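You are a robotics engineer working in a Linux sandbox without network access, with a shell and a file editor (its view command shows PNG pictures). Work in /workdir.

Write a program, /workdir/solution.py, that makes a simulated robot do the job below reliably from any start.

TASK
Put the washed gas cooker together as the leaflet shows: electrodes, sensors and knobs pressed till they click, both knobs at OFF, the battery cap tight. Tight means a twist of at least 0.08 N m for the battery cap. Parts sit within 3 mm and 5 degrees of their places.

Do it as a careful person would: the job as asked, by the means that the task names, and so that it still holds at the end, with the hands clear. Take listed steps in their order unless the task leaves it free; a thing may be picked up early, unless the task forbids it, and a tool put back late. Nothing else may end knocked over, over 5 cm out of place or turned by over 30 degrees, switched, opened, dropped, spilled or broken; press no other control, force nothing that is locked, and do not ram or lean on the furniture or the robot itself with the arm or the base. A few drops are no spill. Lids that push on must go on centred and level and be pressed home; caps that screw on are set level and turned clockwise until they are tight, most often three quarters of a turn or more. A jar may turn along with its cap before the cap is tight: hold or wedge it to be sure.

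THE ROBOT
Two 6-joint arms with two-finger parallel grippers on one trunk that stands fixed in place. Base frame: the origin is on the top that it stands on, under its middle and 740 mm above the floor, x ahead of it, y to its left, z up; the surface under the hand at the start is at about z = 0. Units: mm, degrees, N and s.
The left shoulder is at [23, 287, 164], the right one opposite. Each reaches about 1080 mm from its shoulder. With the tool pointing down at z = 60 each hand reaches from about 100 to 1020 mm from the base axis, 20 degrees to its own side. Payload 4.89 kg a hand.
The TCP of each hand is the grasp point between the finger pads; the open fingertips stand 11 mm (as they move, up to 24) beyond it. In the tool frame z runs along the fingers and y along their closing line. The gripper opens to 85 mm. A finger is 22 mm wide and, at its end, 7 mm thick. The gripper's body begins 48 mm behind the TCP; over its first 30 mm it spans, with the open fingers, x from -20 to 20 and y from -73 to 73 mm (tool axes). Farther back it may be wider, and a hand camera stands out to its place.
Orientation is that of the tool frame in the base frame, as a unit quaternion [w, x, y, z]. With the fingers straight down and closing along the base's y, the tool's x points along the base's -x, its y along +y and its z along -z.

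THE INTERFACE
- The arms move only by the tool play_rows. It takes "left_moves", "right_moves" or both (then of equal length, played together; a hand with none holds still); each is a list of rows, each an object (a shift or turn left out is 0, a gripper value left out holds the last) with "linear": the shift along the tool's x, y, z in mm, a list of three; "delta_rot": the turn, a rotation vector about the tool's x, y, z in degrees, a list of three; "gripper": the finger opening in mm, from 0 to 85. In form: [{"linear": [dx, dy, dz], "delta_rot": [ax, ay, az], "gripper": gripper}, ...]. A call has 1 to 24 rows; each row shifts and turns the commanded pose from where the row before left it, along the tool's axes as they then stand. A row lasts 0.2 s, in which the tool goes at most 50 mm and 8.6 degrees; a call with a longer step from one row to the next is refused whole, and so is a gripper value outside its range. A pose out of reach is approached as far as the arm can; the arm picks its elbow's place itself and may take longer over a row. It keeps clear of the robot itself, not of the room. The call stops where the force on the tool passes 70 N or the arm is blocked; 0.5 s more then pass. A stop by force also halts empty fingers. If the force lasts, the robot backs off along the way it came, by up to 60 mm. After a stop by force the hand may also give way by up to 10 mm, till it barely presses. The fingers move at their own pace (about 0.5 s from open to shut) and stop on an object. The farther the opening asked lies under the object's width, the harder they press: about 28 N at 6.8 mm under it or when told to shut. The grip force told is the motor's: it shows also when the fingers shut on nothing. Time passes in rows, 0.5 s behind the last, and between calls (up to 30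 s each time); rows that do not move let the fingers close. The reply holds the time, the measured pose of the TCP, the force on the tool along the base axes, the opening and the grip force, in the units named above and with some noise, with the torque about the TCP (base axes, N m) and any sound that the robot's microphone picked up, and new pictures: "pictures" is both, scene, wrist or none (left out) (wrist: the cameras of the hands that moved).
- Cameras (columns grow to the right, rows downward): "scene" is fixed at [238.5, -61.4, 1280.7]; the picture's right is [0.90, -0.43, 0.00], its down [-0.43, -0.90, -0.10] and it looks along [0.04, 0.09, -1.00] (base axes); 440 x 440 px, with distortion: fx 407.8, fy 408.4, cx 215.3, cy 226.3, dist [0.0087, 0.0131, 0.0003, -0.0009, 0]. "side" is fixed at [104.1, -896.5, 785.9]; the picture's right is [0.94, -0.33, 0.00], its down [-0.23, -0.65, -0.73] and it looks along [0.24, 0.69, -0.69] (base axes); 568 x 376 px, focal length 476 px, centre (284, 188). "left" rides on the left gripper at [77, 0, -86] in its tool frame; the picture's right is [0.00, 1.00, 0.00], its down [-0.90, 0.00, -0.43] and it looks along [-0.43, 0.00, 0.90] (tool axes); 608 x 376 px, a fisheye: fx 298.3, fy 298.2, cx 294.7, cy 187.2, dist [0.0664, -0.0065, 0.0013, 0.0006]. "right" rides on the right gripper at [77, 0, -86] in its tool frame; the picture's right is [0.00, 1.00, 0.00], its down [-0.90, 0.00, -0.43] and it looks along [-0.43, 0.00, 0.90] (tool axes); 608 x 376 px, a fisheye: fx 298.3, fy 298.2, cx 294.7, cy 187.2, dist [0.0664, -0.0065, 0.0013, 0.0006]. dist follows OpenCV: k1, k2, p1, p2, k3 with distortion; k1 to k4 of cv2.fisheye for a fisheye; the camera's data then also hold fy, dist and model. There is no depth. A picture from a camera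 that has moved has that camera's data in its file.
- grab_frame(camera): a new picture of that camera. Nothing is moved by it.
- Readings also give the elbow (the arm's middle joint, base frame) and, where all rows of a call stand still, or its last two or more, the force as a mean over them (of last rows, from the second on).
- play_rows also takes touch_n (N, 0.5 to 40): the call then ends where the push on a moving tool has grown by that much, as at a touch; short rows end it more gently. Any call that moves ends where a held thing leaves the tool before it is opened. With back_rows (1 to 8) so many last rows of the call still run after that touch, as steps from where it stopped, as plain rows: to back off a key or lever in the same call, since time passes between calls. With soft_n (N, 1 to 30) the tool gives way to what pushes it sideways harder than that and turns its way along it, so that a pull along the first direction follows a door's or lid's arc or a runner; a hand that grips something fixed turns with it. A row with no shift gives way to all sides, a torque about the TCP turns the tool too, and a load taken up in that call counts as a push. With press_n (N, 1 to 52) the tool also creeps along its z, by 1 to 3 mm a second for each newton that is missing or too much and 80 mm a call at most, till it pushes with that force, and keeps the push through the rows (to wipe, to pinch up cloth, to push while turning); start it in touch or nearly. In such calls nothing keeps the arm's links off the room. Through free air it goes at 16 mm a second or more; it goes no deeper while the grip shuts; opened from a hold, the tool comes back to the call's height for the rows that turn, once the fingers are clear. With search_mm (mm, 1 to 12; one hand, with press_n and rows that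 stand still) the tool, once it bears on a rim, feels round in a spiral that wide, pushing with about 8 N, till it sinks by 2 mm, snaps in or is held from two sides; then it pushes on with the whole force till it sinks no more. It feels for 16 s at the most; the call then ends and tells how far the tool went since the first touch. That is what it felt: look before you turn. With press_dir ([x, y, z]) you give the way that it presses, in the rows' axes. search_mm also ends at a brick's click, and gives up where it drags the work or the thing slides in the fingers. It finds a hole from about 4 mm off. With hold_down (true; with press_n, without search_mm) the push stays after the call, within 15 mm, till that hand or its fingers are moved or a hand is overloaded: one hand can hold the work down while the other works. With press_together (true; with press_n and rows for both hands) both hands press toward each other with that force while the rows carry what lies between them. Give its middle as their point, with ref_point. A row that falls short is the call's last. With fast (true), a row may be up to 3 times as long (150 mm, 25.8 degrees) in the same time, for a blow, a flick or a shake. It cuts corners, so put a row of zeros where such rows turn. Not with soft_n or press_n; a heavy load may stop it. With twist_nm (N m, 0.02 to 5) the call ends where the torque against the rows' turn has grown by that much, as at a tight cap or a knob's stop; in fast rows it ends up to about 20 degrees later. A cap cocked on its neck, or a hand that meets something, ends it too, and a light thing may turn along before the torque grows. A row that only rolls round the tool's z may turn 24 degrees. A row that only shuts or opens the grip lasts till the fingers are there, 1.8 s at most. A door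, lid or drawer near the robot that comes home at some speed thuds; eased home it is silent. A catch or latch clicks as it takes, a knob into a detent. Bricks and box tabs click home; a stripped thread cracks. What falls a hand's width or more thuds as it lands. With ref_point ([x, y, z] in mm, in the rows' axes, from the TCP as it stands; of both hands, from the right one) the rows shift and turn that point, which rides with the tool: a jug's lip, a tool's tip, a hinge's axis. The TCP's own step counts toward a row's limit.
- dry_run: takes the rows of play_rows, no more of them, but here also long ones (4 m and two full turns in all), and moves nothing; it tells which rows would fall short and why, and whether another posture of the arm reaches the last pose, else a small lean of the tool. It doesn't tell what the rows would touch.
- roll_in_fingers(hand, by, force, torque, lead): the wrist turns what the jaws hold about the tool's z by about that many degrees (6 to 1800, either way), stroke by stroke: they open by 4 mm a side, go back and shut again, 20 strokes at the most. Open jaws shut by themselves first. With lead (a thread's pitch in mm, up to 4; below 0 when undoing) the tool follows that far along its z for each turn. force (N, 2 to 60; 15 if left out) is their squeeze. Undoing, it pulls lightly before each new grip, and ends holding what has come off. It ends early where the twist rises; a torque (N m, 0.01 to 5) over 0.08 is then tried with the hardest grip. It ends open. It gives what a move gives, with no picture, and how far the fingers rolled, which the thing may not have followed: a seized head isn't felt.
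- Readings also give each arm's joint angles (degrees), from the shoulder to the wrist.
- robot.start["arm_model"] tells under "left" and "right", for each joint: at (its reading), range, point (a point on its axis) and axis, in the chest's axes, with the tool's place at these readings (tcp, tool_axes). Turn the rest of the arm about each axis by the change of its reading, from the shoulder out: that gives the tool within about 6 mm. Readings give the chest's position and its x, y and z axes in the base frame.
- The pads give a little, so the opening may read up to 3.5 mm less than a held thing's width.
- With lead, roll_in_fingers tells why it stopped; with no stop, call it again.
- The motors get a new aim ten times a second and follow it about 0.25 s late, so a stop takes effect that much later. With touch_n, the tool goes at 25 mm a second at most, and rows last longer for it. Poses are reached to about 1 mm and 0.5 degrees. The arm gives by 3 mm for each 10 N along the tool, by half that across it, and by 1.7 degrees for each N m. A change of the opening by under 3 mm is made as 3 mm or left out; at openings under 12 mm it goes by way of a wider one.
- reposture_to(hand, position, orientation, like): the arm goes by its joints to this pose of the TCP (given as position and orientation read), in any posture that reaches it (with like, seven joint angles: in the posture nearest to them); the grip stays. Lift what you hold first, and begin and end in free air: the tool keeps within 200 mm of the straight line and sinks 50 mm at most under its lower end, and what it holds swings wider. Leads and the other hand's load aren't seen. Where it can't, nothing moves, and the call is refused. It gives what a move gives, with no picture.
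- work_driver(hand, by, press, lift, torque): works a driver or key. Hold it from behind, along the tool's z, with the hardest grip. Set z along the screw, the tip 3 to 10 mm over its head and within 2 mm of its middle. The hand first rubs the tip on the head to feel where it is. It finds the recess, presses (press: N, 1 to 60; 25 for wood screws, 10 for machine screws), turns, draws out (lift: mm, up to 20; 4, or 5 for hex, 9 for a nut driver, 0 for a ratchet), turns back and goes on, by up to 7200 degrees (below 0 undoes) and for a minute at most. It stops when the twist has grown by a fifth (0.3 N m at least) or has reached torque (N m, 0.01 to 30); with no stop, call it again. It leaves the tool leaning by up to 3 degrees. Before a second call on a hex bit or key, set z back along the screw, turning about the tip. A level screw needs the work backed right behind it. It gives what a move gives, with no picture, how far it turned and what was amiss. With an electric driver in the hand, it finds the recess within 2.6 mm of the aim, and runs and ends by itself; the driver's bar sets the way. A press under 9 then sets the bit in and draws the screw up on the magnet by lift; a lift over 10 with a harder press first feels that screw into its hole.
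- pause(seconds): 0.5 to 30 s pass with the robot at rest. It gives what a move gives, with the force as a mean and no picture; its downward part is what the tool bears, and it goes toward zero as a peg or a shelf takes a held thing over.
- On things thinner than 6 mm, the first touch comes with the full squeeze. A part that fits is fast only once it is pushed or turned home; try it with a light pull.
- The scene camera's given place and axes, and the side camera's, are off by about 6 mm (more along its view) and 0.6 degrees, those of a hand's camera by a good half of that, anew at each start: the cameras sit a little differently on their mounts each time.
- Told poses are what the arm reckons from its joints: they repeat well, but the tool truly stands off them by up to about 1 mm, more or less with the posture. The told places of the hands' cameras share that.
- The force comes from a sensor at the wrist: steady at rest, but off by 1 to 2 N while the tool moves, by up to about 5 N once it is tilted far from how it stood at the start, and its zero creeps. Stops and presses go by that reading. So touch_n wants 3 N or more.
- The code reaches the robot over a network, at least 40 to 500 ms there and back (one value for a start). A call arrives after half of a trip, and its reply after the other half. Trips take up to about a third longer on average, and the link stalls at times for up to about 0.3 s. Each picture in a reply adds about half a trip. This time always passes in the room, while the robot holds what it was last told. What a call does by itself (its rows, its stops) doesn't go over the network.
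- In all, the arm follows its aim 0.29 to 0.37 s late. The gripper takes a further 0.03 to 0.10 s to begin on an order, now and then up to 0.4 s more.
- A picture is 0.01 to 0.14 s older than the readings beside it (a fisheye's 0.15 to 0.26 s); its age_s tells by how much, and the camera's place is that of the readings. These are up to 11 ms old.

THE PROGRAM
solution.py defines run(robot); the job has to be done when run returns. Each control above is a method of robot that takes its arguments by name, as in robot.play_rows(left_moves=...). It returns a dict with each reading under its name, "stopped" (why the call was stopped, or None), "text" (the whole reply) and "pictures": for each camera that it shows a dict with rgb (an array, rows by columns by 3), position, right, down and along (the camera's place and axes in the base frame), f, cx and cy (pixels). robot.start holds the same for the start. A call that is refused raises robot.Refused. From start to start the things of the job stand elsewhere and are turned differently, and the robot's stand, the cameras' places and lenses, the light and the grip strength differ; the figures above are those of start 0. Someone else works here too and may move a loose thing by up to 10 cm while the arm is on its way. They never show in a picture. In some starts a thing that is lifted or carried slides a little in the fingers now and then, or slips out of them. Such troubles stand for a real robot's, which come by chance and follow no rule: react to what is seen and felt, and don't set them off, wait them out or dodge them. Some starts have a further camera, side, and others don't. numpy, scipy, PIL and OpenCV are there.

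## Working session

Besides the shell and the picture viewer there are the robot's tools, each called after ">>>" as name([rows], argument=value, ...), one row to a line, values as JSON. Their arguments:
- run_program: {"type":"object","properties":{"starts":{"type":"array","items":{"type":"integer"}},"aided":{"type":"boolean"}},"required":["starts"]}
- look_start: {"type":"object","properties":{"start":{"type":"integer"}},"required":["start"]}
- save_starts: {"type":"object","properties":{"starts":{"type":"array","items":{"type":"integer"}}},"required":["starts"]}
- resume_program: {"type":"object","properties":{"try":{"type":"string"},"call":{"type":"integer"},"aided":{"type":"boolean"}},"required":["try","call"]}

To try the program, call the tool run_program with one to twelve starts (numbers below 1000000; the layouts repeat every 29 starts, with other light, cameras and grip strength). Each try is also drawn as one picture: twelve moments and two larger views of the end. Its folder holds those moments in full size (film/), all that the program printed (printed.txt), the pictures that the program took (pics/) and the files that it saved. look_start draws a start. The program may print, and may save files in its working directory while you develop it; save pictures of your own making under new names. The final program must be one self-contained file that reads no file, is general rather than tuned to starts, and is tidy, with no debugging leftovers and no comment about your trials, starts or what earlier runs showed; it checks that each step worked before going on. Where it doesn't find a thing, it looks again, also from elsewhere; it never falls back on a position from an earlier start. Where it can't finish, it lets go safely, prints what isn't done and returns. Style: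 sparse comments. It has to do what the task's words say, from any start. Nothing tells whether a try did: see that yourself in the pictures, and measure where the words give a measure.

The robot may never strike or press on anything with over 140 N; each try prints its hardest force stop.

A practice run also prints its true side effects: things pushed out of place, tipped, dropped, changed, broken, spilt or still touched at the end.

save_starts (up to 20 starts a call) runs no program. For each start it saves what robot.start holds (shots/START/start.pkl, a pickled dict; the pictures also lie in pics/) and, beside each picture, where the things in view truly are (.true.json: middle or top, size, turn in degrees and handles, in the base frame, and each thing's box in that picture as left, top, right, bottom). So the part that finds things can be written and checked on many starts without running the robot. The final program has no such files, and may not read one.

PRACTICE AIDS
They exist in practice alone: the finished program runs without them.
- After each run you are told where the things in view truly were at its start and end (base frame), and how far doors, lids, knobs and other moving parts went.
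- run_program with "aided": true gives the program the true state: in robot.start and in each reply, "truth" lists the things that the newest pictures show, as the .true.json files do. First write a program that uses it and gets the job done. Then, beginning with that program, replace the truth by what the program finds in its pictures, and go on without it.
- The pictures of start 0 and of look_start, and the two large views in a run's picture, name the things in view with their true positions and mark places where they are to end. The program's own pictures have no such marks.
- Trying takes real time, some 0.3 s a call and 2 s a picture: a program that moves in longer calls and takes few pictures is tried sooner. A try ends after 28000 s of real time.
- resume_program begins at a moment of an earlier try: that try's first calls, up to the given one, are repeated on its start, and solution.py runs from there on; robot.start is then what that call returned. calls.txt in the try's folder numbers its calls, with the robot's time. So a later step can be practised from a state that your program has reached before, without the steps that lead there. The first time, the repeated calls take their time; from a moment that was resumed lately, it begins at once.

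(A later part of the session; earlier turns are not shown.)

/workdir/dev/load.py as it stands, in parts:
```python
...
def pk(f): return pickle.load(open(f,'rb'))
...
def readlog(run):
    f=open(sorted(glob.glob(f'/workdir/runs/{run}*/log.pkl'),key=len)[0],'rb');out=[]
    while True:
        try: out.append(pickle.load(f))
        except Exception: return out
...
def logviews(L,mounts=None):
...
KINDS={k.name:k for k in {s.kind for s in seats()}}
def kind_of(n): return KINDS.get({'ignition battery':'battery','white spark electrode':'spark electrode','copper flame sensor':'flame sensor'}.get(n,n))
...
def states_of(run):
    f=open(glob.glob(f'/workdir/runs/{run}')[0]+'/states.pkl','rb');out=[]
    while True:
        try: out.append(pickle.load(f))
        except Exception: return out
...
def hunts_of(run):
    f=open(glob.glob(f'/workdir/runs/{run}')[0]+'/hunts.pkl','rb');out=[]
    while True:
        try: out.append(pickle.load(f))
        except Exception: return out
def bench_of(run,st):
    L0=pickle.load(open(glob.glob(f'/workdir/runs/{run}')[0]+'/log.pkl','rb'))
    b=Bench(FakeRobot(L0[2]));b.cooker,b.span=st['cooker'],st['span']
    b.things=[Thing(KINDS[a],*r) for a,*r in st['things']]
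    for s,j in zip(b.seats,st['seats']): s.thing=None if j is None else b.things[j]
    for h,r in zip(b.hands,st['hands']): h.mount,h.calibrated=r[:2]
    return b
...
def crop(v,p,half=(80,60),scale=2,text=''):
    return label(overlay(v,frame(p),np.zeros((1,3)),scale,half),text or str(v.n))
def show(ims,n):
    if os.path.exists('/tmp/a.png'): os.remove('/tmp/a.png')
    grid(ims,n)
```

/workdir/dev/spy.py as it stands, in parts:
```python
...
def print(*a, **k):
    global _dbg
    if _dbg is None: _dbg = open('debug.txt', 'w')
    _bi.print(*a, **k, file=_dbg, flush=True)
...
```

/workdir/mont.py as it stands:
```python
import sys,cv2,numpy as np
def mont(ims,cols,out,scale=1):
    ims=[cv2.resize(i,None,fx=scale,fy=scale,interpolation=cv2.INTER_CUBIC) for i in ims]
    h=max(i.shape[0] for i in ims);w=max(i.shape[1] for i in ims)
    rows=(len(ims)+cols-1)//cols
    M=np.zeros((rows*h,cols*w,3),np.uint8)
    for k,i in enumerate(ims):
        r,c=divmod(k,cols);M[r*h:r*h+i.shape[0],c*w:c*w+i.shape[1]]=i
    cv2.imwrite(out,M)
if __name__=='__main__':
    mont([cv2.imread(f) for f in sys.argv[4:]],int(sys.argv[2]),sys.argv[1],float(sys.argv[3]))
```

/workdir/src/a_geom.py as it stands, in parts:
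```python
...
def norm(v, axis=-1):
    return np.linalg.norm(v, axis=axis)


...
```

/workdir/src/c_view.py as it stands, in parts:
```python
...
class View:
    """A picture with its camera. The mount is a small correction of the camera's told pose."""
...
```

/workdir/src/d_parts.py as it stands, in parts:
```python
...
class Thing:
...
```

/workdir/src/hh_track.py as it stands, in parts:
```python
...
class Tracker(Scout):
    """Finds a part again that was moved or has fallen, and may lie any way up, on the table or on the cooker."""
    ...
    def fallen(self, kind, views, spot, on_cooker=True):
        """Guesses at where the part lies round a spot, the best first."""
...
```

```bash
cd /workdir && python3 dev/story.py '018_start*'
```

```text
##### 018_start3
0 senso #32: Dl INJ | ex(192,-25,4 t90 0.67) Dr ok
1 senso #61: Sr | Dr INJ | ex(275,-101,6 t81 0.63) Sr/t81 srch <it is not in the hand> | Sr INJ | ex(428,-334,8 t67 0.39) ex(427,-333,4 t90 0.76) Sr sd | Dr ok
2 elect #131: Dl INJ | ex(202,45,4 t90 0.64) Dl ok
4 ring #184: Dl DROP | ex(324,342,7 t0 0.71) Dl ok
5 ring #208: Dl INJ | ex(475,-97,69 t0 0.51)
7 head #235: Dl INJ | ex(86,269,10 t0 0.78) Dl ok
8 ring #261: Dl INJ | ex(571,157,32 t90 0.49) ex(472,110,93 t10 0.41) Sl/t10 sd ex(390,302,6 t0 0.7) | Dl ok
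9 ring #308: Dr INJ | ex(352,-102,71 t22 0.55) Sr/t22 sd ex(407,-275,6 t0 0.77) | Dr ok
10 cap #348: Dr INJ | ex(467,106,95 t0 0.44)
11 cap #361: Dl INJ | ex(543,28,68 t0 0.8) Dl INJ | ex(513,-39,72 t20 0.79) Sl/t20 sd ex(150,-58,7 t0 0.8) | Dl ok
13 suppo #428: Dr look0.35 srch | Dr ok
15 bezel #454: Dr INJ | ex(327,-55,66 t0 0.64) Dr INJ | ex(339,-76,70 t9 0.63) Sr/t9 sd ex(349,-296,4 t0 0.62) | Dr ok
17 knob #518: Dr | Dr INJ | ex(147,-93,12 t0 0.68) Dr ok
18 knob #543: Dr | Dr INJ | ex(250,193,12 t0 0.62) Dr ok
##### 018_start5
1 senso #43: Sl sd | Dr seen0.56 ok pushT
2 elect #78: Dr INJ | ex(535,180,68 t121 0.44) Sr/t121 look0.23 ex(531,179,68 t102 0.68) | Sr/t102 look0.33 sd | Dl ok
3 elect #130: Sl INJ sd <slip> | ex(144,87,4 t90 0.58) Sl sd | Dl seen0.5 ok pushT
8 ring #225: Dl INJ | ex(458,338,14 t17 0.68) Sl/t17 sd ex(370,432,6 t0 0.74) | Dl ok
9 ring #265: Dr INJ | ex(139,-141,6 t0 0.73) Dr ok
10 cap #291: Dr ok ex(483,155,95 t0 0.34)
14 bezel #344: Dl INJ | ex(456,-250,4 t0 0.57) Dl ok
15 bezel #367: Dl INJ | ex(272,597,4 t0 0.71) Dl ok
18 knob #416: Dr | Dr INJ | ex(297,90,18 t22 0.26) COMB ex(285,94,15 t12 0.35) Sl/t12 look0.2 ex(285,94,16 t13 0.37) | Sl/t13 look0.27 sd ex(230,-107,19 t25 0.31) COMB ex(232,-109,18 t20 0.27) ex(658,-44,34 t37 0.57) ex(639,44,39 t95 0.41) | ex(642,-47,34 t11 0.41) ex(639,47,25 t83 0.47) <room> | ex(646,95,39 t90 0.41) <room> | ex(642,45,23 t7 0.38) <room> | ex(644,95,38 t90 0.43) <room> | ex(643,43,22 t170 0.4) <room> | ex(657,-5
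19 cap #551: Dl look0.04 srch! | Dl ok
##### 018_start7
0 senso #28: Sr INJ | ex(434,217,4 t90 0.48) ex(86,-47,4 t90 0.73) <room> | ex(434,217,4 t90 0.38) <room> | ex(86,-47,4 t90 0.77) <room> | ex(434,217,6 t98 0.46) <room> | ex(86,-47,4 t90 0.7) <room> | ex(434,217,4 t90 0.44) <room> | ex(86,-47,5 t84 0.69) <room> | ex(434,217,4 t90 0.42) <room> | ex(86,-47,5 t82 0.69) <room> | ex(434,217,6 t78 0.35) <room> | ex(86,-47,6 t79 0.63) <room> | SKIP
1 senso #98: ex(434,217,5 t96 0.48) <room> | ex(86,-47,4 t90 0.73) <room> | ex(434,217,4 t90 0.43) <room> | ex(86,-47,4 t90 0.76) <room> | ex(434,218,4 t90 0.45) <room> | ex(86,-47,6 t81 0.68) <room> | ex(434,217,4 t90 0.45) <room> | ex(86,-47,6 t80 0.72) <room> | ex(434,217,4 t90 0.45) <room> | ex(86,-47,5 t84 0.71) <room> | ex(434,217,6 t97 0.5) <room> | ex(86,-47,5 t82 0.71) <room> | SKIP
9 ring #259: Dr INJ | ex(361,-509,6 t0 0.77) Dr ok
10 cap #283: Dr INJ | ex(574,-263,7 t180 0.75) Sr/t180>72 sd ex(480,-372,7 t0 0.91) | Dr ok
11 cap #323: Dr INJ DROP | ex(469,293,7 t0 0.77) Dr ok
12 suppo #347: Dr INJ | ex(485,131,69 t0 0.58) Dr ok
13 suppo #370: Dl DROP | ex(626,344,3 t0 0.81) Dl INJ | ex(478,-106,73 t0 0.63) Dl ok
##### 018_start8
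3 elect #89: Sl look0.33 ex(301,263,20 t70 0.33) ex(315,184,74 t0 0.31) COMB ex(199,345,13 t73 0.43) <it is not in the hand> | ex(140,288,23 t13 0.34) ex(204,345,25 t60 0.55) <room> | Sl/t60 look0.25 ex(141,290,26 t16 0.36) ex(205,345,23 t61 0.64) | Sl/t61 look0.18 ex(142,290,30 t11 0.43) ex(227,181,8 t67 0.21) COMB ex(140,286,32 t36 0.37) ex(137,284,9 t64 0.25) ex(612,428,20 t81 0.25) ex(606,410,31 t0 0.29) ex(126,125,14 t14 0.4
5 ring #244: Dl INJ | ex(456,-174,39 t49 0.62) Sl/t49 sd ex(390,-256,7 t0 0.71) | Dl ok
6 head #287: Dr INJ | ex(556,4,72 t0 0.69) Dr ok
7 head #312: Dr look0.24 srch | Dl ok
9 ring #342: Dl DROP | ex(391,-406,6 t0 0.73) Dl ok
10 cap #365: Dr INJ | ex(463,54,73 t12 0.79) Sr/t12 sd ex(471,-235,7 t0 0.83) | Dr ok ex(474,167,94 t0 0.39)
12 suppo #420: Dl INJ | ex(496,198,72 t6 0.54) Dl/t6 pr4.8 sp3.2 ok
14 bezel #462: Dl INJ | ex(126,114,4 t0 0.76) Dl ok
18 knob #524: Dl | Dl INJ | ex(168,-34,22 t61 0.38) ex(162,-31,12 t0 0.71) Dl ok
##### 018_start9
1 senso #44: ex COMB ex ex(321,288,5 t82 0.23) ex(383,286,32 t106 0.3) ex(541,286,10 t122 0.29) ex(572,332,12 t85 0.33) ex(320,617,78 t0 0.29) ex(236,600,40 t8 0.23) ex(555,477,108 t10 0.24) ex(474,610,74 t134 0.29) <room> | <it had to be sought> SKIP
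2 elect #93: Sl INJ sd <slip> | ex(171,822,4 t90 0.68) Dl ok
3 elect #118: Sl sd | Dl ok?0.36
7 head #180: Dl INJ | ex(476,397,78 t0 0.62)
9 ring #205: Dl INJ | ex(580,487,39 t84 0.53) ex(559,600,125 t114 0.48) Sl/t114>62 look0.18 ex(504,661,78 t90 0.18) ex(563,561,126 t63 0.25) COMB ex(485,723,28 t90 0.38) ex(548,624,126 t118 0.45) | Sl/t118>62 look0.11 ex(566,500,123 t111 0.31) ex(563,405,126 t112 0.39) | Sl/t112 look0.36 ex(445,340,71 t11 0.42) ex(445,339,76 t153 0.63) | Sl/t153>62 sd ex(231,159,6 t0 0.82) | Dl ok
10 cap #303: Dl ok ex(583,478,32 t90 0.27) ex(643,502,40 t69 0.35) | ex(572,622,27 t68 0.43) ex(477,603,94 t0 0.45) <room>
11 cap #334: Dl ok ex(612,360,33 t76 0.28) ex(571,456,23 t66 0.3)
13 suppo #365: Dl INJ | ex(477,398,65 t0 0.69)
15 bezel #388: Dl INJ | ex(391,325,65 t6 0.59) Dl/t6 ok
16 batte #413: Dl INJ | ex(123,566,6 t90 0.59) ex(122,567,6 t90 0.64) <room> | ex(122,567,6 t90 0.61) <room> | ex(123,567,6 t90 0.65) <room> | 
##### 018_start10
0 senso #31: Sl INJ | ex(356,-72,66 t90 0.78) Sl sd | Dl ok
1 senso #71: Sl srch <it is not in the hand> | Sr INJ sd <slip> | ex(411,-488,4 t90 0.78) Dr ok
2 elect #110: Dl seen0.66 ok pushT
3 elect #132: Sl sd | Dl look0.41 INJ | ex(486,-207,75 t0 0.34) ex(616,-189,22 t90 0.37) ex(631,-250,17 t5 0.42) <room> | ex(727,-131,27 t62 0.38) ex(636,-68,28 t19 0.54) <room> | ex(642,-192,34 t8 0.42) ex(638,-92,27 t0 0.31) COMB ex(721,-50,36 t67 0.44) ex(644,-69,35 t9 0.31) ex ex(328,24,78 t127 0.26) ex(320,-56,100 t0 0.24) ex(572,60,103 t6 0.36) ex(639,75,26 t6 0.5) <room> | ex(638,36,16 t0 0.54) <room> | ex(727,-65,24 t9 0.5
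4 ring #313: Dl INJ | ex(490,135,42 t43 0.67) Sl/t43 INJ | ex(469,168,14 t8 0.72) Sl/t8 sd ex(390,294,7 t0 0.71) | Dl ok
##### 018_start11
0 senso #33: Dl INJ | ex(82,107,4 t90 0.78) ex(83,147,4 t90 0.72) Sl | ex(82,108,4 t90 0.78) <room> | Sl sd | Dl seen0.54 ok pushT
1 senso #90: Sl INJ | ex(182,61,4 t90 0.59) Dl seen0.45 ok pushT
2 elect #124: Sl sd | Dl INJ | ex(568,361,97 t6 0.35) ex(498,306,72 t90 0.72) Sl look0.14 ex(497,306,72 t90 0.66) | Sl look0.16 sd | Dl seen0.72 ok pushT
3 elect #191: Sl INJ | ex(305,235,7 t63 0.54) ex(315,302,67 t82 0.26) COMB ex(632,366,17 t11 0.55) <room> | ex(637,403,24 t7 0.49) <room> | ex(641,388,27 t12 0.44) <room> | ex(633,366,17 t8 0.52) <room> | ex(636,259,28 t13 0.45) ex(639,384,23 t114 0.53) <room> | ex(639,401,26 t6 0.5) <room> | ex(634,366,17 t6 0.6) <room> | ex(692,270,12 t68 0.46) ex(709,374,31 t12 0.57) <room> | ex(629,356,16 t64 0.52) ex(641,288,35 t20 0.48) <roo
5 ring #322: Dl INJ | ex(479,58,80 t15 0.68) Sl/t15 sd ex(369,-184,7 t0 0.66) | Dl INJ | ex(463,27,73 t0 0.71) Dl ok
10 cap #432: Dl pr3.4 sp3.6 ok
##### 018_start12
0 senso #33: Sl sd | Dl INJ | ex(558,210,7 t90 0.28) COMB ex(484,291,4 t90 0.68) ex(591,306,25 t6 0.29) ex(461,214,7 t105 0.24) ex(483,291,5 t71 0.48) ex(287,32,4 t90 0.45) <room> | Sl | ex(480,291,8 t109 0.49) <room> | ex(287,31,5 t96 0.44) <room> | ex(352,215,7 t107 0.27) ex(483,292,6 t74 0.59) <room> | Sl/t74 | Dl seen0.28 pr-5.6 seen0.45 ok?0.21 ex(513,92,75 t44 0.48) | Sl/t44 look0.39 | Sl sd | Dl pr-9.5 seen0.58 ok SKIP
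1 senso #165: Dl INJ | ex(523,21,66 t90 0.73) Sl sd | Dl ok
2 elect #202: Dr INJ | ex(479,140,72 t90 0.72) Sr look0.22 ex(479,140,72 t90 0.57) | Sr look0.23 sd | Dr INJ | ex(631,57,20 t7 0.5) ex(506,130,85 t12 0.54) Sr/t12 sd ex(148,60,16 t0 0.39) | Dr ok
3 elect #283: Sr INJ sd <slip> | ex(262,193,4 t90 0.56) Dr ok
4 ring #312: Dr DROP | ex(375,298,7 t0 0.62) Dr INJ | ex(395,300,7 t0 0.59) Dl ok
5 ring #351: Dl INJ | ex(464,-128,76 t10 0.66) Sl/t10 sd ex(371,320,7 t0 0.7) | Dl pr7.5 sp4.9 DROP | ex(485,-102,73 t0 0.64) Dl ok
6 head #412: Dl INJ | ex(231,-356,10 t0 0.75) Dl INJ | ex(365,-249,10 t0 0.73) Dl ok
7 head #450: Dl INJ | ex(233,177,10 t0 0.77) ex(233,178,10 t0 0.7) Dl ok
##### 018_start13
0 senso #34: Dl pr-5.6 seen0.51 ok pushT
1 senso #55: Sl sd | Dl pr-6.6 seen0.66 ok pushT
2 elect #86: Sl | Sl INJ | ex(161,232,4 t90 0.61) ex(247,265,4 t90 0.56) <room> | ex(161,232,4 t90 0.57) <room> | ex(247,265,4 t90 0.66) <room> | ex(162,232,4 t90 0.56) <room> | ex(247,265,4 t90 0.61) <room> | ex(162,232,4 t90 0.6) <room> | ex(247,265,4 t90 0.61) <room> | ex(161,232,4 t90 0.59) <room> | ex(247,265,4 t90 0.63) <room> | ex(161,232,4 t90 0.59) <room> | SKIP
3 elect #157: ex(247,265,4 t90 0.62) <room> | ex(162,232,4 t90 0.57) <room> | ex(247,265,4 t90 0.58) <room> | ex(161,232,4 t90 0.66) <room> | ex(247,265,4 t90 0.59) <room> | ex(162,232,4 t90 0.64) <room> | ex(247,265,4 t90 0.61) <room> | ex(161,232,4 t90 0.58) <room> | ex(247,265,4 t90 0.62) <room> | ex(162,232,4 t90 0.61) <room> | ex(247,265,6 t79 0.5) <room> | ex(161,232,4 t90 0.59) <room> | SKIP
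5 ring #235: Dl INJ | ex(370,-84,15 t10 0.61) Sl/t10 sd ex(130,106,7 t0 0.66) | Dl ok
10 cap #326: Dl ok ex(490,290,95 t0 0.56)
12 suppo #352: Dl INJ | ex(637,315,84 t90 0.29) ex(628,187,82 t90 0.17) COMB ex(578,176,82 t63 0.23) ex(618,170,73 t90 0.25) Dl pr10.5 sp6.8 pr9.8 sp2.7 ok
13 suppo #407: <it had to be sought> SKIP
15 bezel #420: Dl pr-4.3 ok ex(364,84,66 t0 0.58)
##### 018_start14
0 senso #32: Dr look0.4 INJ | ex(429,90,66 t90 0.59) Sr INJ | ex(331,39,116 t9 0.28) ex(415,-52,66 t90 0.85) Sr sd | Dr ok
2 elect #113: Dl INJ | ex(496,112,95 t11 0.32) ex(622,6,28 t65 0.46) Sl sd | Dl look0.38 ok
3 elect #158: ex(639,8,24 t5 0.34) <room> | ex(666,-119,21 t0 0.47) ex(588,-147,18 t105 0.19) COMB ex(636,45,25 t90 0.51) ex(723,165,14 t75 0.48) <room> | ex(845,198,19 t142 0.53) ex COMB ex(534,408,36 t0 0.29) ex(638,175,30 t10 0.52) ex(639,174,24 t0 0.53) <room> | ex(640,174,24 t0 0.51) <room> | ex(638,137,16 t0 0.52) <room> | ex(639,157,20 t10 0.46) <room> | ex(638,137,16 t0 0.51) <room> | ex(633,10,33 t15 0.48) ex(723,121,22 t
4 ring #301: Dr INJ | ex(429,300,7 t0 0.55) Dr ok
5 ring #327: Dr INJ | ex(381,-270,7 t0 0.68) Dr pr-5.1 ok
7 head #367: Dl look0.12 srch | Dl INJ | ex(300,341,10 t0 0.75) Dl ok
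##### 018_start15
1 senso #48: ex(229,-27,8 t68 0.28) ex(220,-113,4 t90 0.74) <room> | ex(224,-113,4 t90 0.41) <room> | ex(307,-247,7 t73 0.22) ex(309,-295,15 t79 0.32) COMB ex(220,-112,4 t90 0.46) <room> | ex(220,-112,4 t90 0.52) <room> | ex(220,-113,5 t83 0.45) <room> | ex(220,-113,4 t90 0.43) <room> | ex(220,-112,4 t90 0.48) <room> | ex(220,-112,4 t90 0.45) <room> | ex(220,-112,4 t90 0.44) <room> | ex(220,-111,8 t70 0.31) COMB ex(428,118,24 t10
2 elect #180: Dr pr-6.3 seen0.81 ok pushT
3 elect #202: Dr INJ | ex(628,-264,19 t0 0.36) ex(538,-175,64 t111 0.43) Sr/t111 look0.32 | Sr look0.3 ex(636,-107,27 t12 0.46) ex(545,-179,78 t13 0.33) COMB ex(742,-51,36 t0 0.42) ex(730,-67,24 t8 0.39) | ex(679,-89,17 t68 0.34) <room> | ex(631,17,17 t65 0.44) ex(757,-61,32 t0 0.45) <room> | ex COMB ex(749,151,20 t66 0.36) ex(631,41,18 t77 0.49) <room> | ex(643,-55,33 t9 0.46) ex(540,-174,69 t72 0.41) <room> | Sl/t72 look0.15 ex(
##### 018_start16
0 senso #32: Dr INJ | ex(140,92,4 t90 0.65) ex(140,92,4 t90 0.66) Dr pr-7. seen0.59 ok pushT
1 senso #73: Sr INJ | ex(144,-119,4 t90 0.57) Sr sd | Dr ok
2 elect #111: Sl sd | Dl INJ | ex(500,166,66 t90 0.59) Sl look0.35 sd | Dl INJ | ex(315,288,5 t83 0.57) Dl/t83 | Dl seen0.5 ok pushT
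3 elect #185: Sl look0.34 INJ | ex(212,139,4 t90 0.71) Dr INJ | ex(578,-108,76 t38 0.37) ex(485,-61,71 t62 0.64) Sr/t62 look0.18 ex(582,-155,90 t0 0.34) ex(485,-61,71 t60 0.71) | Sr/t60 look0.21 sd | Dr ok
4 ring #260: Dr INJ | ex(427,331,7 t0 0.61) Dr DROP | ex(421,336,7 t0 0.61) Dr DROP | ex(474,283,7 t0 0.69) Dl ok
5 ring #311: Dl INJ | ex(447,-267,7 t0 0.66) Dr ok
7 head #352: Dl INJ | ex(298,25,30 t90 0.29) COMB ex(308,32,22 t90 0.21) ex(354,205,88 t90 0.23) ex(-75,-349,39 t90 0.17) ex(-77,-237,31 t90 0.16) ex(564,198,117 t90 0.42) ex(628,79,23 t83 0.37) ex(616,13,22 t90 0.3) COMB ex(589,100,40 t74 0.27) ex(641,34,30 t90 0.38) <room> | ex(616,90,35 t90 0.32) COMB ex(638,130,31 t90 0.39) <room> | ex(637,31,22 t90 0.36) ex(640,32,32 t90 0.35) <room> | ex(615,89,31 t90 0.28) COMB ex(643,36,3
```

```bash
cd /workdir && cat > /tmp/x.py <<'E'
import sys; sys.path.insert(0,'/workdir/dev')
from load import *
for run in sorted(glob.glob('runs/018*')+glob.glob('runs/020*')+glob.glob('runs/019*')+glob.glob('runs/017*')):
    r=run.split('/')[1]
    try: H=hunts_of(r)
    except Exception as e: print(r,'none');continue
    print(r,len(H),sum(h[1]=='examine' for h in H),os.path.getsize(run+'/log.pkl')>>20)
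L=readlog('018_start10')
for n,l in enumerate(L[:200]):
    if 'truth' in l[2] and n>150 and l[2].get('pictures'):
        print(n);[print(t) for t in l[2]['truth']];break
print([ (n,len(l[2].get('truth',[]))) for n,l in enumerate(L[140:175])])
E
python3 /tmp/x.py; cat src/b_arm.py | sed -n 95,197p
```

```text
017_start1 none
017_start2 none
017_start3 none
017_start4 none
017_start5 none
017_start6 none
018_start10 36 33 133
018_start11 29 28 133
018_start12 28 27 135
018_start13 32 31 140
018_start14 34 32 136
018_start15 41 37 143
018_start16 37 33 150
018_start3 22 22 138
018_start5 30 27 155
018_start7 31 31 130
018_start8 28 26 154
018_start9 37 35 149
019_start0 none
020_start12 1 1 39
020_start13 3 3 64
020_start16 1 1 41
020_start3 0 0 43
020_start4 0 0 36
020_start6 1 1 36
155
{'name': 'gas cooker body', 'centre': [456.0, -105.0, 43.0], 'size': [420.0, 278.0, 85.0], 'yaw': -92.0, 'tilt': 0, 'foot_top_z': [0.0, 85.0]}
{'name': 'large spill ring', 'centre': [119.0, 238.0, 8.0], 'size': [127.0, 127.0, 15.0], 'yaw': -87.0, 'tilt': 0, 'foot_top_z': [0.0, 15.0]}
{'name': 'large burner head', 'centre': [308.0, -619.0, 10.0], 'size': [59.0, 59.0, 20.0], 'yaw': -112.0, 'tilt': 0, 'foot_top_z': [0.0, 21.0]}
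{'name': 'large flame ring', 'centre': [260.0, 103.0, 6.0], 'size': [59.0, 59.0, 12.0], 'yaw': 0.0, 'tilt': 0, 'foot_top_z': [0.0, 12.0]}
{'name': 'large burner cap', 'centre': [556.0, -586.0, 7.0], 'size': [59.0, 59.0, 14.0], 'yaw': 91.0, 'tilt': 0, 'foot_top_z': [0.0, 15.0]}
{'name': 'pan support', 'centre': [576.0, 257.0, 30.0], 'size': [153.0, 153.0, 59.0], 'yaw': 179.0, 'tilt': 0, 'foot_top_z': [0.0, 59.0]}
{'name': 'knob bezel', 'centre': [172.0, -166.0, 4.0], 'size': [54.0, 52.0, 8.0], 'yaw': 169.0, 'tilt': 0, 'foot_top_z': [0.0, 9.0]}
{'name': 'small spill ring', 'centre': [322.0, -398.0, 8.0], 'size': [112.0, 112.0, 15.0], 'yaw': -85.0, 'tilt': 0, 'foot_top_z': [0.0, 15.0]}
{'name': 'small burner head', 'centre': [237.0, 285.0, 10.0], 'size': [44.0, 44.0, 20.0], 'yaw': -173.0, 'tilt': 0, 'foot_top_z': [0.0, 21.0]}
{'name': 'small flame ring', 'centre': [199.0, -494.0, 6.0], 'size': [44.0, 44.0, 12.0], 'yaw': 5.0, 'tilt': 0, 'foot_top_z': [0.0, 12.0]}
{'name': 'small burner cap', 'centre': [424.0, 206.0, 7.0], 'size': [45.0, 45.0, 14.0], 'yaw': 22.0, 'tilt': 0, 'foot_top_z': [0.0, 15.0]}
{'name': 'pan support', 'centre': [535.0, -427.0, 30.0], 'size': [153.0, 153.0, 59.0], 'yaw': -94.0, 'tilt': 0, 'foot_top_z': [0.0, 59.0]}
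{'name': 'knob bezel', 'centre': [116.0, -84.0, 4.0], 'size': [54.0, 52.0, 8.0], 'yaw': 30.0, 'tilt': 0, 'foot_top_z': [0.0, 9.0]}
{'name': 'ignition battery', 'centre': [290.0, -133.0, 25.0], 'size': [14.0, 14.0, 50.0], 'yaw': -35.0, 'tilt': 0, 'foot_top_z': [0.0, 50.0]}
{'name': 'white spark electrode', 'centre': [376.0, -171.0, 67.0], 'size': [9.0, 9.0, 33.0], 'yaw': 107.0, 'tilt': 90, 'foot_top_z': [61.0, 72.0]}
{'name': 'copper flame sensor', 'centre': [517.0, -31.0, 86.0], 'size': [9.0, 9.0, 33.0], 'yaw': -140.0, 'tilt': 0, 'foot_top_z': [69.0, 102.0]}
[(0, 16), (1, 16), (2, 16), (3, 16), (4, 16), (5, 16), (6, 16), (7, 16), (8, 16), (9, 16), (10, 16), (11, 16), (12, 16), (13, 16), (14, 16), (15, 16), (16, 16), (17, 16), (18, 16), (19, 16), (20, 16), (21, 16), (22, 16), (23, 16), (24, 16), (25, 16), (26, 16), (27, 16), (28, 16), (29, 16), (30, 16), (31, 16), (32, 16), (33, 16), (34, 16)]


def ball_gap(a, b):
    """Smallest gap between two sets of balls, for each leading index."""
    p, q = a[..., :3], np.swapaxes(b[..., :3], -1, -2)
    squares = (p * p).sum(-1, keepdims=True) + (q * q).sum(-2, keepdims=True) - 2 * p @ q
    return (np.sqrt(np.abs(squares)) - a[..., :, None, 3] - b[..., None, :, 3]).min((-1, -2))


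def solid_gap(beside, above):
    return np.hypot(np.maximum(beside, 0), np.maximum(above, 0)) + np.minimum(np.maximum(beside, above), 0)


@dataclass
class Room:
    """Obstacles: posts (x, y, bore, radius, top), convex blocks (planes, top), balls and a floor."""
    posts: np.ndarray
    blocks: list
    balls: np.ndarray
    floor: float

    def clearance(self, balls, landing=False):
        """At a landing the pads' corners (balls of no size) may come close to what is under them."""
        p, r = balls[..., :3], balls[..., 3]
        stretch = np.where(landing & (r == 0), 30, 1)
        d = (p[..., 2] - self.floor) * stretch
        for planes, top in self.blocks:
            d = np.minimum(d, solid_gap((p @ planes[:, :3].T - planes[:, 3]).max(-1), (p[..., 2] - top) * stretch))
        low, high = (f(p + sign * r[..., None], tuple(range(r.ndim))) for f, sign in ((np.min, -1), (np.max, 1)))
        beside = np.maximum(low[:2] - self.posts[:, :2], self.posts[:, :2] - high[:2]).max(1) - self.posts[:, 3]
        for x, y, bore, radius, top in self.posts[(beside < 40) & (low[2] < self.posts[:, 4] + 30)]:
            near = (p[..., 2] - r < top + 30) & (np.abs(p[..., 1] - y) - r < radius + 40)
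            if near.any():
                radial = np.hypot(*(p[near][:, :2] - [x, y]).T)
                radial = np.maximum(radial - radius, (bore or -99) - radial)
                d[near] = np.minimum(d[near], solid_gap(radial, (p[near][:, 2] - top) * stretch[near]))
        large = r.reshape(-1, r.shape[-1])[0] > 0
        others = ball_gap(balls[..., large | (np.arange(len(large)) % 4 == 0), :], self.balls)
        return np.minimum((d - r).min(-1), others - 4)


def block(T, top, *planes):
    """A convex obstacle from its top and planes (normal, point) given in the frame T."""
    normals = [T[:3, :3] @ n / norm(n) for n, _ in planes]
    return np.array([[*n, n @ apply(T, p)] for n, (_, p) in zip(normals, planes)]), top


def arm_clearance(arm, Q, tool_balls, room, landing=False):
    """How far the arm stays from the room and from itself, for each row of Q."""
    near, far, hand = arm.balls(Q, tool_balls)
    own = np.concatenate([near[:, :8], np.repeat([arm.column - [0, 0, 0, 13]], len(near), 0)], 1)
    links = np.concatenate([near, far], 1)
    links[:, 2:, 3] += 8
    links[:, :4, 2] += 90  # nothing on the table reaches up to a shoulder
    return np.min([room.clearance(links), room.clearance(hand, landing), ball_gap(hand, own) - 22,
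                   ball_gap(far[:, 5:], own) - 20, ball_gap(hand[:, 1:4], far[:, :9]) - 12], 0)


def joint_path(stations, step=3.0):
    out = [stations[0]]
    for a, b in zip(stations, stations[1:]):
        n = int(np.ceil(np.abs((b - a) * [1.5, 1.2, 1, 0.7, 0.7, 0.45]).max() / step + 1e-6))
        out += [a + (b - a) * (i + 1) / n for i in range(n)]
    return np.array(out)


def plan_path(arm, start, goal, clearance, rng):
    """Joint-space stations from start to goal that keep clear, or None."""
    ends = clearance(np.array([start, goal]))

    def free(stations, margin):
        Q = joint_path(stations)
        allowed = np.minimum(margin, np.minimum(*(end - 1 + 1.5 * np.abs(Q - q).max(1)
                                                  for end, q in zip(ends, (start, goal)))))
        return np.all(clearance(Q) >= allowed)

    def lifted(q, height):
        T = arm.tool(q)
        top = arm.joints(shift(z=max(0, height - T[2, 3])) @ T)
        return q if top is None else top

    for margin, height in itertools.product((20, 9), (0, 120, 160, 200, 250, 320, 400)):
        stations = [start, lifted(start, height), lifted(goal, height), goal]
        if free(stations, margin):
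            return stations
    trees = [[[start]], [[goal]]]
    for i in range(500):
        mine, other = trees[i % 2], trees[1 - i % 2]
        aim = start + (goal - start) * rng.uniform() + rng.normal(0, [30, 25, 20, 30, 15, 40])
        aim = np.clip(aim, arm.low, arm.high)
        trail = min(mine, key=lambda t: norm(t[-1] - aim))
        aim = trail[-1] + (aim - trail[-1]) * min(1, 35 / norm(aim - trail[-1]))
        if arm.joints(arm.tool(aim)) is None or not free([trail[-1], aim], 10):
            continue
        mine.append(trail + [aim])
        back = min(other, key=lambda t: norm(t[-1] - aim))
        if free([aim, back[-1]], 10):
            stations = (mine[-1] + back[::-1])[::1 - 2 * (i % 2)]
            for k in range(len(stations) - 2, 0, -1):
                if free([stations[k - 1], stations[k + 1]], 10):
                    del stations[k]
            return stations
    return None
```

```bash
cd /workdir && mkdir -p hunts && cat > dev/mkhunts.py <<'E'
import sys; sys.path.insert(0,'/workdir/dev')
from load import *
# one file per hunt: views, state and the true place of the lost part
for d in sorted(glob.glob('/workdir/runs/'+sys.argv[1])):
    run=d.split('/')[-1]
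    if not os.path.exists(d+'/hunts.pkl'): continue
    H=hunts_of(run)
    if not H: continue
    L=readlog(run);st=states_of(run)[0][3];M={s:h[0] for s,h in zip(('left','right'),st['hands'])}
    V=[v for v in logviews(L,M) if v.n>0]
    for n,what,kn,spot,count,state in H:
        vs=[v for v in V if v.n<=n][-count:] if count else []
        tr={}
        for l in L[max(n-8,0):n+1]:
            now=[t for t in l[2].get('truth',[]) if kind_of(t['name']) is KINDS[kn]]
            for t in now: tr[tuple(np.round(np.array(t['centre'])/6))]=t if l is L[n] or l[2].get('pictures') and vs and L.index(l)>=0 and False else t
        last=[t for l in L[(vs[0].n if vs else n):n+1] for t in l[2].get('truth',[]) if kind_of(t['name']) is KINDS[kn]]
        known=[Thing(KINDS[a],p).middle for a,p,*_ in state['things'] if a==kn]
        tg={tuple(t['centre']):t for t in last if all(norm(np.array(t['centre'])-k)>12 for k in known)}
        D=[{**v.__dict__,'rgb':v.rgb.astype(np.uint8)} for v in vs]
        pickle.dump(dict(run=run,n=n,what=what,kind=kn,spot=spot,state=state,views=D,truth=list(tg.values()),start=L[0][2] if False else None),open(f'/workdir/hunts/{run}_{n}_{what[0]}.pk','wb'))
    del L,V
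E
sed -i '/^        tr={}/,/^            for t in now/d' dev/mkhunts.py && time python3 dev/mkhunts.py '0[12][08]_start*' && ls hunts | wc -l && du -sh hunts
cat >> dev/load.py <<'E'
_starts={}
def hunt(name):
    h=pk(glob.glob(f'/workdir/hunts/{name}*')[0]);V=[]
    for d in h['views']:
        v=View.__new__(View);v.__dict__.update(d);v.rgb=v.rgb.astype(np.float32);V.append(v)
    h['views']=V;h['bench']=bench_of(h['run'],h['state']);h['k']=KINDS[h['kind']];return h
E
cat > /tmp/x.py <<'E'
import sys; sys.path.insert(0,'/workdir/dev')
from load import *
import collections
seen=collections.OrderedDict()
for f in sorted(glob.glob('hunts/*_e.pk'),key=lambda f:(f.split('_')[0],int(f.split('_')[1][5:]),int(f.split('_')[2]))):
    h=pk(f);t=h['truth']
    key=(h['run'],h['kind'],tuple(tuple(np.round(np.array(x['centre'])/5)) for x in t))
    seen.setdefault(key,[]).append((h['n'],len(h['views']),min([round(norm(np.array(x['centre'][:2])-h['spot'][:2])) for x in t],default=-1)))
print(len(seen))
for k,v in seen.items():
    if not k[2] or len(v)>1: print(k[0][4:],k[1],[tuple(int(a*5) for a in c) for c in k[2]],' '.join(f'{n}:{d}' for n,c,d in v))
E
python3 /tmp/x.py
```

```text
391
1.4G	hunts
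116
start3 flame sensor [] 75:-1 101:-1 106:-1
start3 spark electrode [] 146:-1
start3 large flame ring [(470, 110, 90)] 276:4 281:111
start3 gas knob [] 531:-1 557:-1
start5 spark electrode [(530, 180, 70)] 93:22 99:4
start5 spark electrode [] 145:-1
start5 gas knob [] 432:-1 446:-1 452:-1 466:-1 480:-1 485:-1 491:-1 496:-1 501:-1 506:-1 512:-1 517:-1 523:-1 529:-1 535:-1 540:-1 546:-1 548:-1
start7 flame sensor [(435, 220, 5)] 42:55 52:1 62:1 72:1 82:1 92:1 102:1 112:1 122:1 132:0 142:1 152:1
start7 flame sensor [] 48:-1 58:-1 68:-1 78:-1 88:-1 98:-1 108:-1 118:-1 128:-1 138:-1 148:-1 158:-1
start8 spark electrode [(125, 120, 15)] 100:243 105:225 119:249 124:237 129:168 134:238 139:170 151:238 156:170 170:229 175:167 179:583 184:575 190:16
start8 gas knob [] 539:-1 544:-1
start9 flame sensor [(165, 480, 5)] 45:1 53:7 58:337 63:245 68:418 73:422 78:297 83:208 88:282 93:389
start9 spark electrode [] 106:-1
start9 small flame ring [(445, 340, 80)] 219:64 224:199 229:285 234:327 246:384 251:386 257:303 262:201 269:135 274:1
start9 large burner cap [(475, 600, 95)] 318:1 323:163 329:194 334:97
start9 small burner cap [(480, 395, 95)] 349:2 354:139
start9 battery [(125, 565, 5)] 425:37 430:1 435:1 440:1
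start10 flame sensor [] 96:-1
start10 spark electrode [(375, -170, 65)] 158:23 163:116 168:240 173:267 180:354 184:279 189:267 198:360 204:365 206:461 211:283 216:201 221:184 226:302 231:360 236:334 243:367 247:279 256:372 262:329 264:446 276:276 281:268 286:257 291:265 297:343 299:453 313:268
start11 flame sensor [] 48:-1 53:-1 59:-1
start11 spark electrode [] 149:-1 154:-1 160:-1 225:-1 231:-1 236:-1 241:-1 247:-1 252:-1 257:-1 262:-1 268:-1 274:-1 280:-1 286:-1 292:-1 298:-1 304:-1 309:-1
start11 spark electrode [(305, 235, 5)] 206:43 211:1
start12 flame sensor [(485, 290, 5)] 61:68 72:107 77:1 82:54 87:81 98:0 108:3 113:151
start12 flame sensor [] 92:-1 103:-1
start12 spark electrode [(480, 140, 75)] 220:26 226:0
start12 spark electrode [(505, 130, 85)] 253:1 258:146
start12 spark electrode [] 297:-1
start12 small burner head [(235, 180, 10)] 463:85 468:1
start13 spark electrode [] 102:-1 113:-1 124:-1 135:-1 146:-1 157:-1 168:-1 179:-1 190:-1 201:-1 212:-1 223:-1
start13 spark electrode [(245, 265, 5)] 107:3 118:1 129:1 140:1 151:1 162:1 173:1 184:1 195:1 206:1 217:1
start13 pan support [(565, 365, 60), (520, -150, 30)] 364:29 369:88 380:138 385:189
start14 flame sensor [(415, -50, 65)] 58:65 63:124
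start14 spark electrode [(390, 95, 65)] 130:30 135:109 163:250 168:265 175:351 193:257 198:252 205:342 207:468 215:350 220:237 225:263 230:264 235:264 240:254 245:259 250:253 255:259 262:336 266:260 271:262 279:371 285:251 291:336 296:260 301:261
start15 flame sensor [] 53:-1 58:-1 63:-1 68:-1 73:-1 91:-1 96:-1 101:-1 106:-1 111:-1 116:-1 121:-1 126:-1 139:-1 144:-1 150:-1 155:-1 160:-1 165:-1 170:-1 175:-1 180:-1
start15 spark electrode [] 216:-1 221:-1 228:-1 233:-1 247:-1 252:-1 255:-1 259:-1 263:-1 264:-1 277:-1 285:-1 290:-1 297:-1 304:-1
start16 flame sensor [(140, 90, 5)] 46:100 51:0
start16 flame sensor [] 87:-1
start16 spark electrode [] 141:-1 166:-1
start16 spark electrode [(485, -60, 70)] 216:13 221:104 227:1 232:134
start16 small burner head [(270, 70, 20)] 367:42 379:57 384:172 389:406 393:541 398:184 403:322 408:359 418:407 423:321 428:374 437:377 442:374 447:370 452:373 461:384 466:375 471:436 476:445
start6 large spill ring [] 102:-1
start12 small spill ring [] 117:-1
start13 small spill ring [] 189:-1 207:-1 268:-1
start16 large spill ring [] 152:-1
real	0m17.239s
user	0m12.830s
sys	0m3.148s
```

```bash
cd /workdir && python3 dev/story.py '020_start*' | grep ex | cut -c1-200; cat > /tmp/x.py <<'E'
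import sys,time,cProfile,pstats; sys.path.insert(0,'/workdir/dev')
from load import *
cv2.setNumThreads(1)
for nm in ('018_start10_158','018_start16_367'):
    h=hunt(nm);tr=Tracker(h['bench'])
    p=cProfile.Profile();p.enable();F=tr.fallen(h['k'],h['views'],h['spot'][:2]);p.disable()
    pstats.Stats(p).sort_stats('cumtime').print_stats(12)
E
OMP_NUM_THREADS=1 python3 /tmp/x.py | grep -v '^$' | cut -c1-150
```

```text
19 cap #91: DROP | ex(476,2,69 t0 0.48) sd | 
19 cap #107: DROP | ex(481,-99,72 t0 0.63) sd | 
5 ring #178: Dr DROP | ex(109,-186,7 t0 0.62) Dr pr5.7 DROP sp-0.7 <slip> | ex(486,84,69 t0 0.52)
19 cap #257: DROP | ex(493,88,73 t0 0.57) look0.4 sd | 
19 cap #141: DROP | ex(467,281,7 t0 0.64)
  fallen? [ 486. -207.   75.] tilt 0 0.34 (array([ 0.34,  0.52,  0.93, -3.53,  0.  ]), array([0.34]))
  fallen? [ 325. -120.   91.] tilt 41 0.3 (array([ 0.31,  0.58,  0.9 , 15.96,  0.2 ]), array([0.5 , 0.37]))
  fallen? [ 526. -225.  113.] tilt 15 0.23 (array([ 0.23,  0.71,  0.94, 34.54,  0.  ]), array([0.23]))
         688234 function calls (688198 primitive calls) in 26.712 seconds
   Ordered by: cumulative time
   List reduced from 326 to 12 due to restriction <12>
   ncalls  tottime  percall  cumtime  percall filename:lineno(function)
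        1    0.002    0.002   26.712   26.712 /workdir/src/hh_track.py:82(fallen)
        2    0.464    0.232   26.009   13.005 /workdir/src/e_find.py:94(candidates)
     4428    0.014    0.000   22.269    0.005 /workdir/src/e_find.py:28(correlate)
     4428   22.138    0.005   22.138    0.005 {filter2D}
     2214    0.270    0.000    2.595    0.001 /workdir/src/e_find.py:76(field)
    20577    0.916    0.000    0.916    0.000 {method 'reduce' of 'numpy.ufunc' objects}
      120    0.002    0.000    0.851    0.007 /workdir/src/e_find.py:15(picture)
     2699    0.498    0.000    0.692    0.000 /workdir/src/c_view.py:36(project)
      834    0.058    0.000    0.578    0.001 /workdir/src/c_view.py:130(edges)
       13    0.001    0.000    0.576    0.044 /workdir/src/hh_track.py:105(weigh)
      758    0.003    0.000    0.560    0.001 /workdir/src/d_parts.py:70(edges)
       20    0.000    0.000    0.528    0.026 /workdir/src/hh_track.py:112(fitted)
  fallen? [298.  25.  30.] tilt 90 0.29 (array([0.31, 0.74, 0.83, 8.36, 0.  ]), array([0.19, 0.29]))
  fallen? [296.  11.  26.] tilt 90 0.24 (array([0.26, 0.86, 0.82, 3.99, 0.  ]), array([0.24, 0.23]))
  fallen? [264.  71.  18.] tilt 23 0.23 (array([ 0.34,  0.72,  0.28, -0.57,  0.  ]), array([0.23, 0.07]))
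         828933 function calls (828884 primitive calls) in 14.204 seconds
   Ordered by: cumulative time
   List reduced from 317 to 12 due to restriction <12>
   ncalls  tottime  percall  cumtime  percall filename:lineno(function)
        1    0.001    0.001   14.204   14.204 /workdir/src/hh_track.py:82(fallen)
        2    0.278    0.139   13.000    6.500 /workdir/src/e_find.py:94(candidates)
     8664    0.011    0.000   10.999    0.001 /workdir/src/e_find.py:28(correlate)
     8664   10.910    0.001   10.910    0.001 {filter2D}
       13    0.001    0.000    1.072    0.082 /workdir/src/hh_track.py:105(weigh)
       30    0.000    0.000    1.021    0.034 /workdir/src/hh_track.py:112(fitted)
       30    0.030    0.001    1.020    0.034 /workdir/src/c_view.py:165(fit)
     4332    0.073    0.000    0.954    0.000 /workdir/src/e_find.py:76(field)
     1027    0.062    0.000    0.788    0.001 /workdir/src/c_view.py:130(edges)
      951    0.003    0.000    0.767    0.001 /workdir/src/d_parts.py:70(edges)
    25883    0.460    0.000    0.460    0.000 {method 'reduce' of 'numpy.ufunc' objects}
      477    0.002    0.000    0.425    0.001 /workdir/src/d_parts.py:73(outline)
```

```bash
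cd /workdir && cat > /tmp/x.py <<'E'
import sys; sys.path.insert(0,'/workdir/dev')
from load import *
ims=[]
for nm,p in (('018_start10_158',(376,-171,67)),('018_start14_130',(390,95,65)),('018_start8_190',(125,120,15)),('018_start16_367',(270,70,20)),('018_start5_452',(285,94,15))):
    h=hunt(nm);print(nm,h['truth'][-1:] )
    ims+=[crop(v,p,(55,40),3) for v in h['views'][:4]]
    while len(ims)%4: ims.append(ims[0]*0)
show(ims,4)
E
python3 /tmp/x.py
```

```text
018_start10_158 [{'name': 'white spark electrode', 'centre': [376.0, -171.0, 67.0], 'size': [9.0, 9.0, 33.0], 'yaw': 107.0, 'tilt': 90, 'foot_top_z': [61.0, 72.0]}]
018_start14_130 [{'name': 'white spark electrode', 'centre': [388.0, 94.0, 67.0], 'size': [9.0, 9.0, 33.0], 'yaw': -55.0, 'tilt': 90, 'foot_top_z': [61.0, 72.0]}]
018_start8_190 [{'name': 'white spark electrode', 'centre': [127.0, 120.0, 13.0], 'size': [9.0, 9.0, 33.0], 'yaw': -73.0, 'tilt': 83, 'foot_top_z': [6.0, 19.0]}]
018_start16_367 [{'name': 'small burner head', 'centre': [269.0, 69.0, 22.0], 'size': [44.0, 44.0, 20.0], 'yaw': -88.0, 'tilt': 90, 'foot_top_z': [-4.0, 48.0]}]
018_start5_452 []
```

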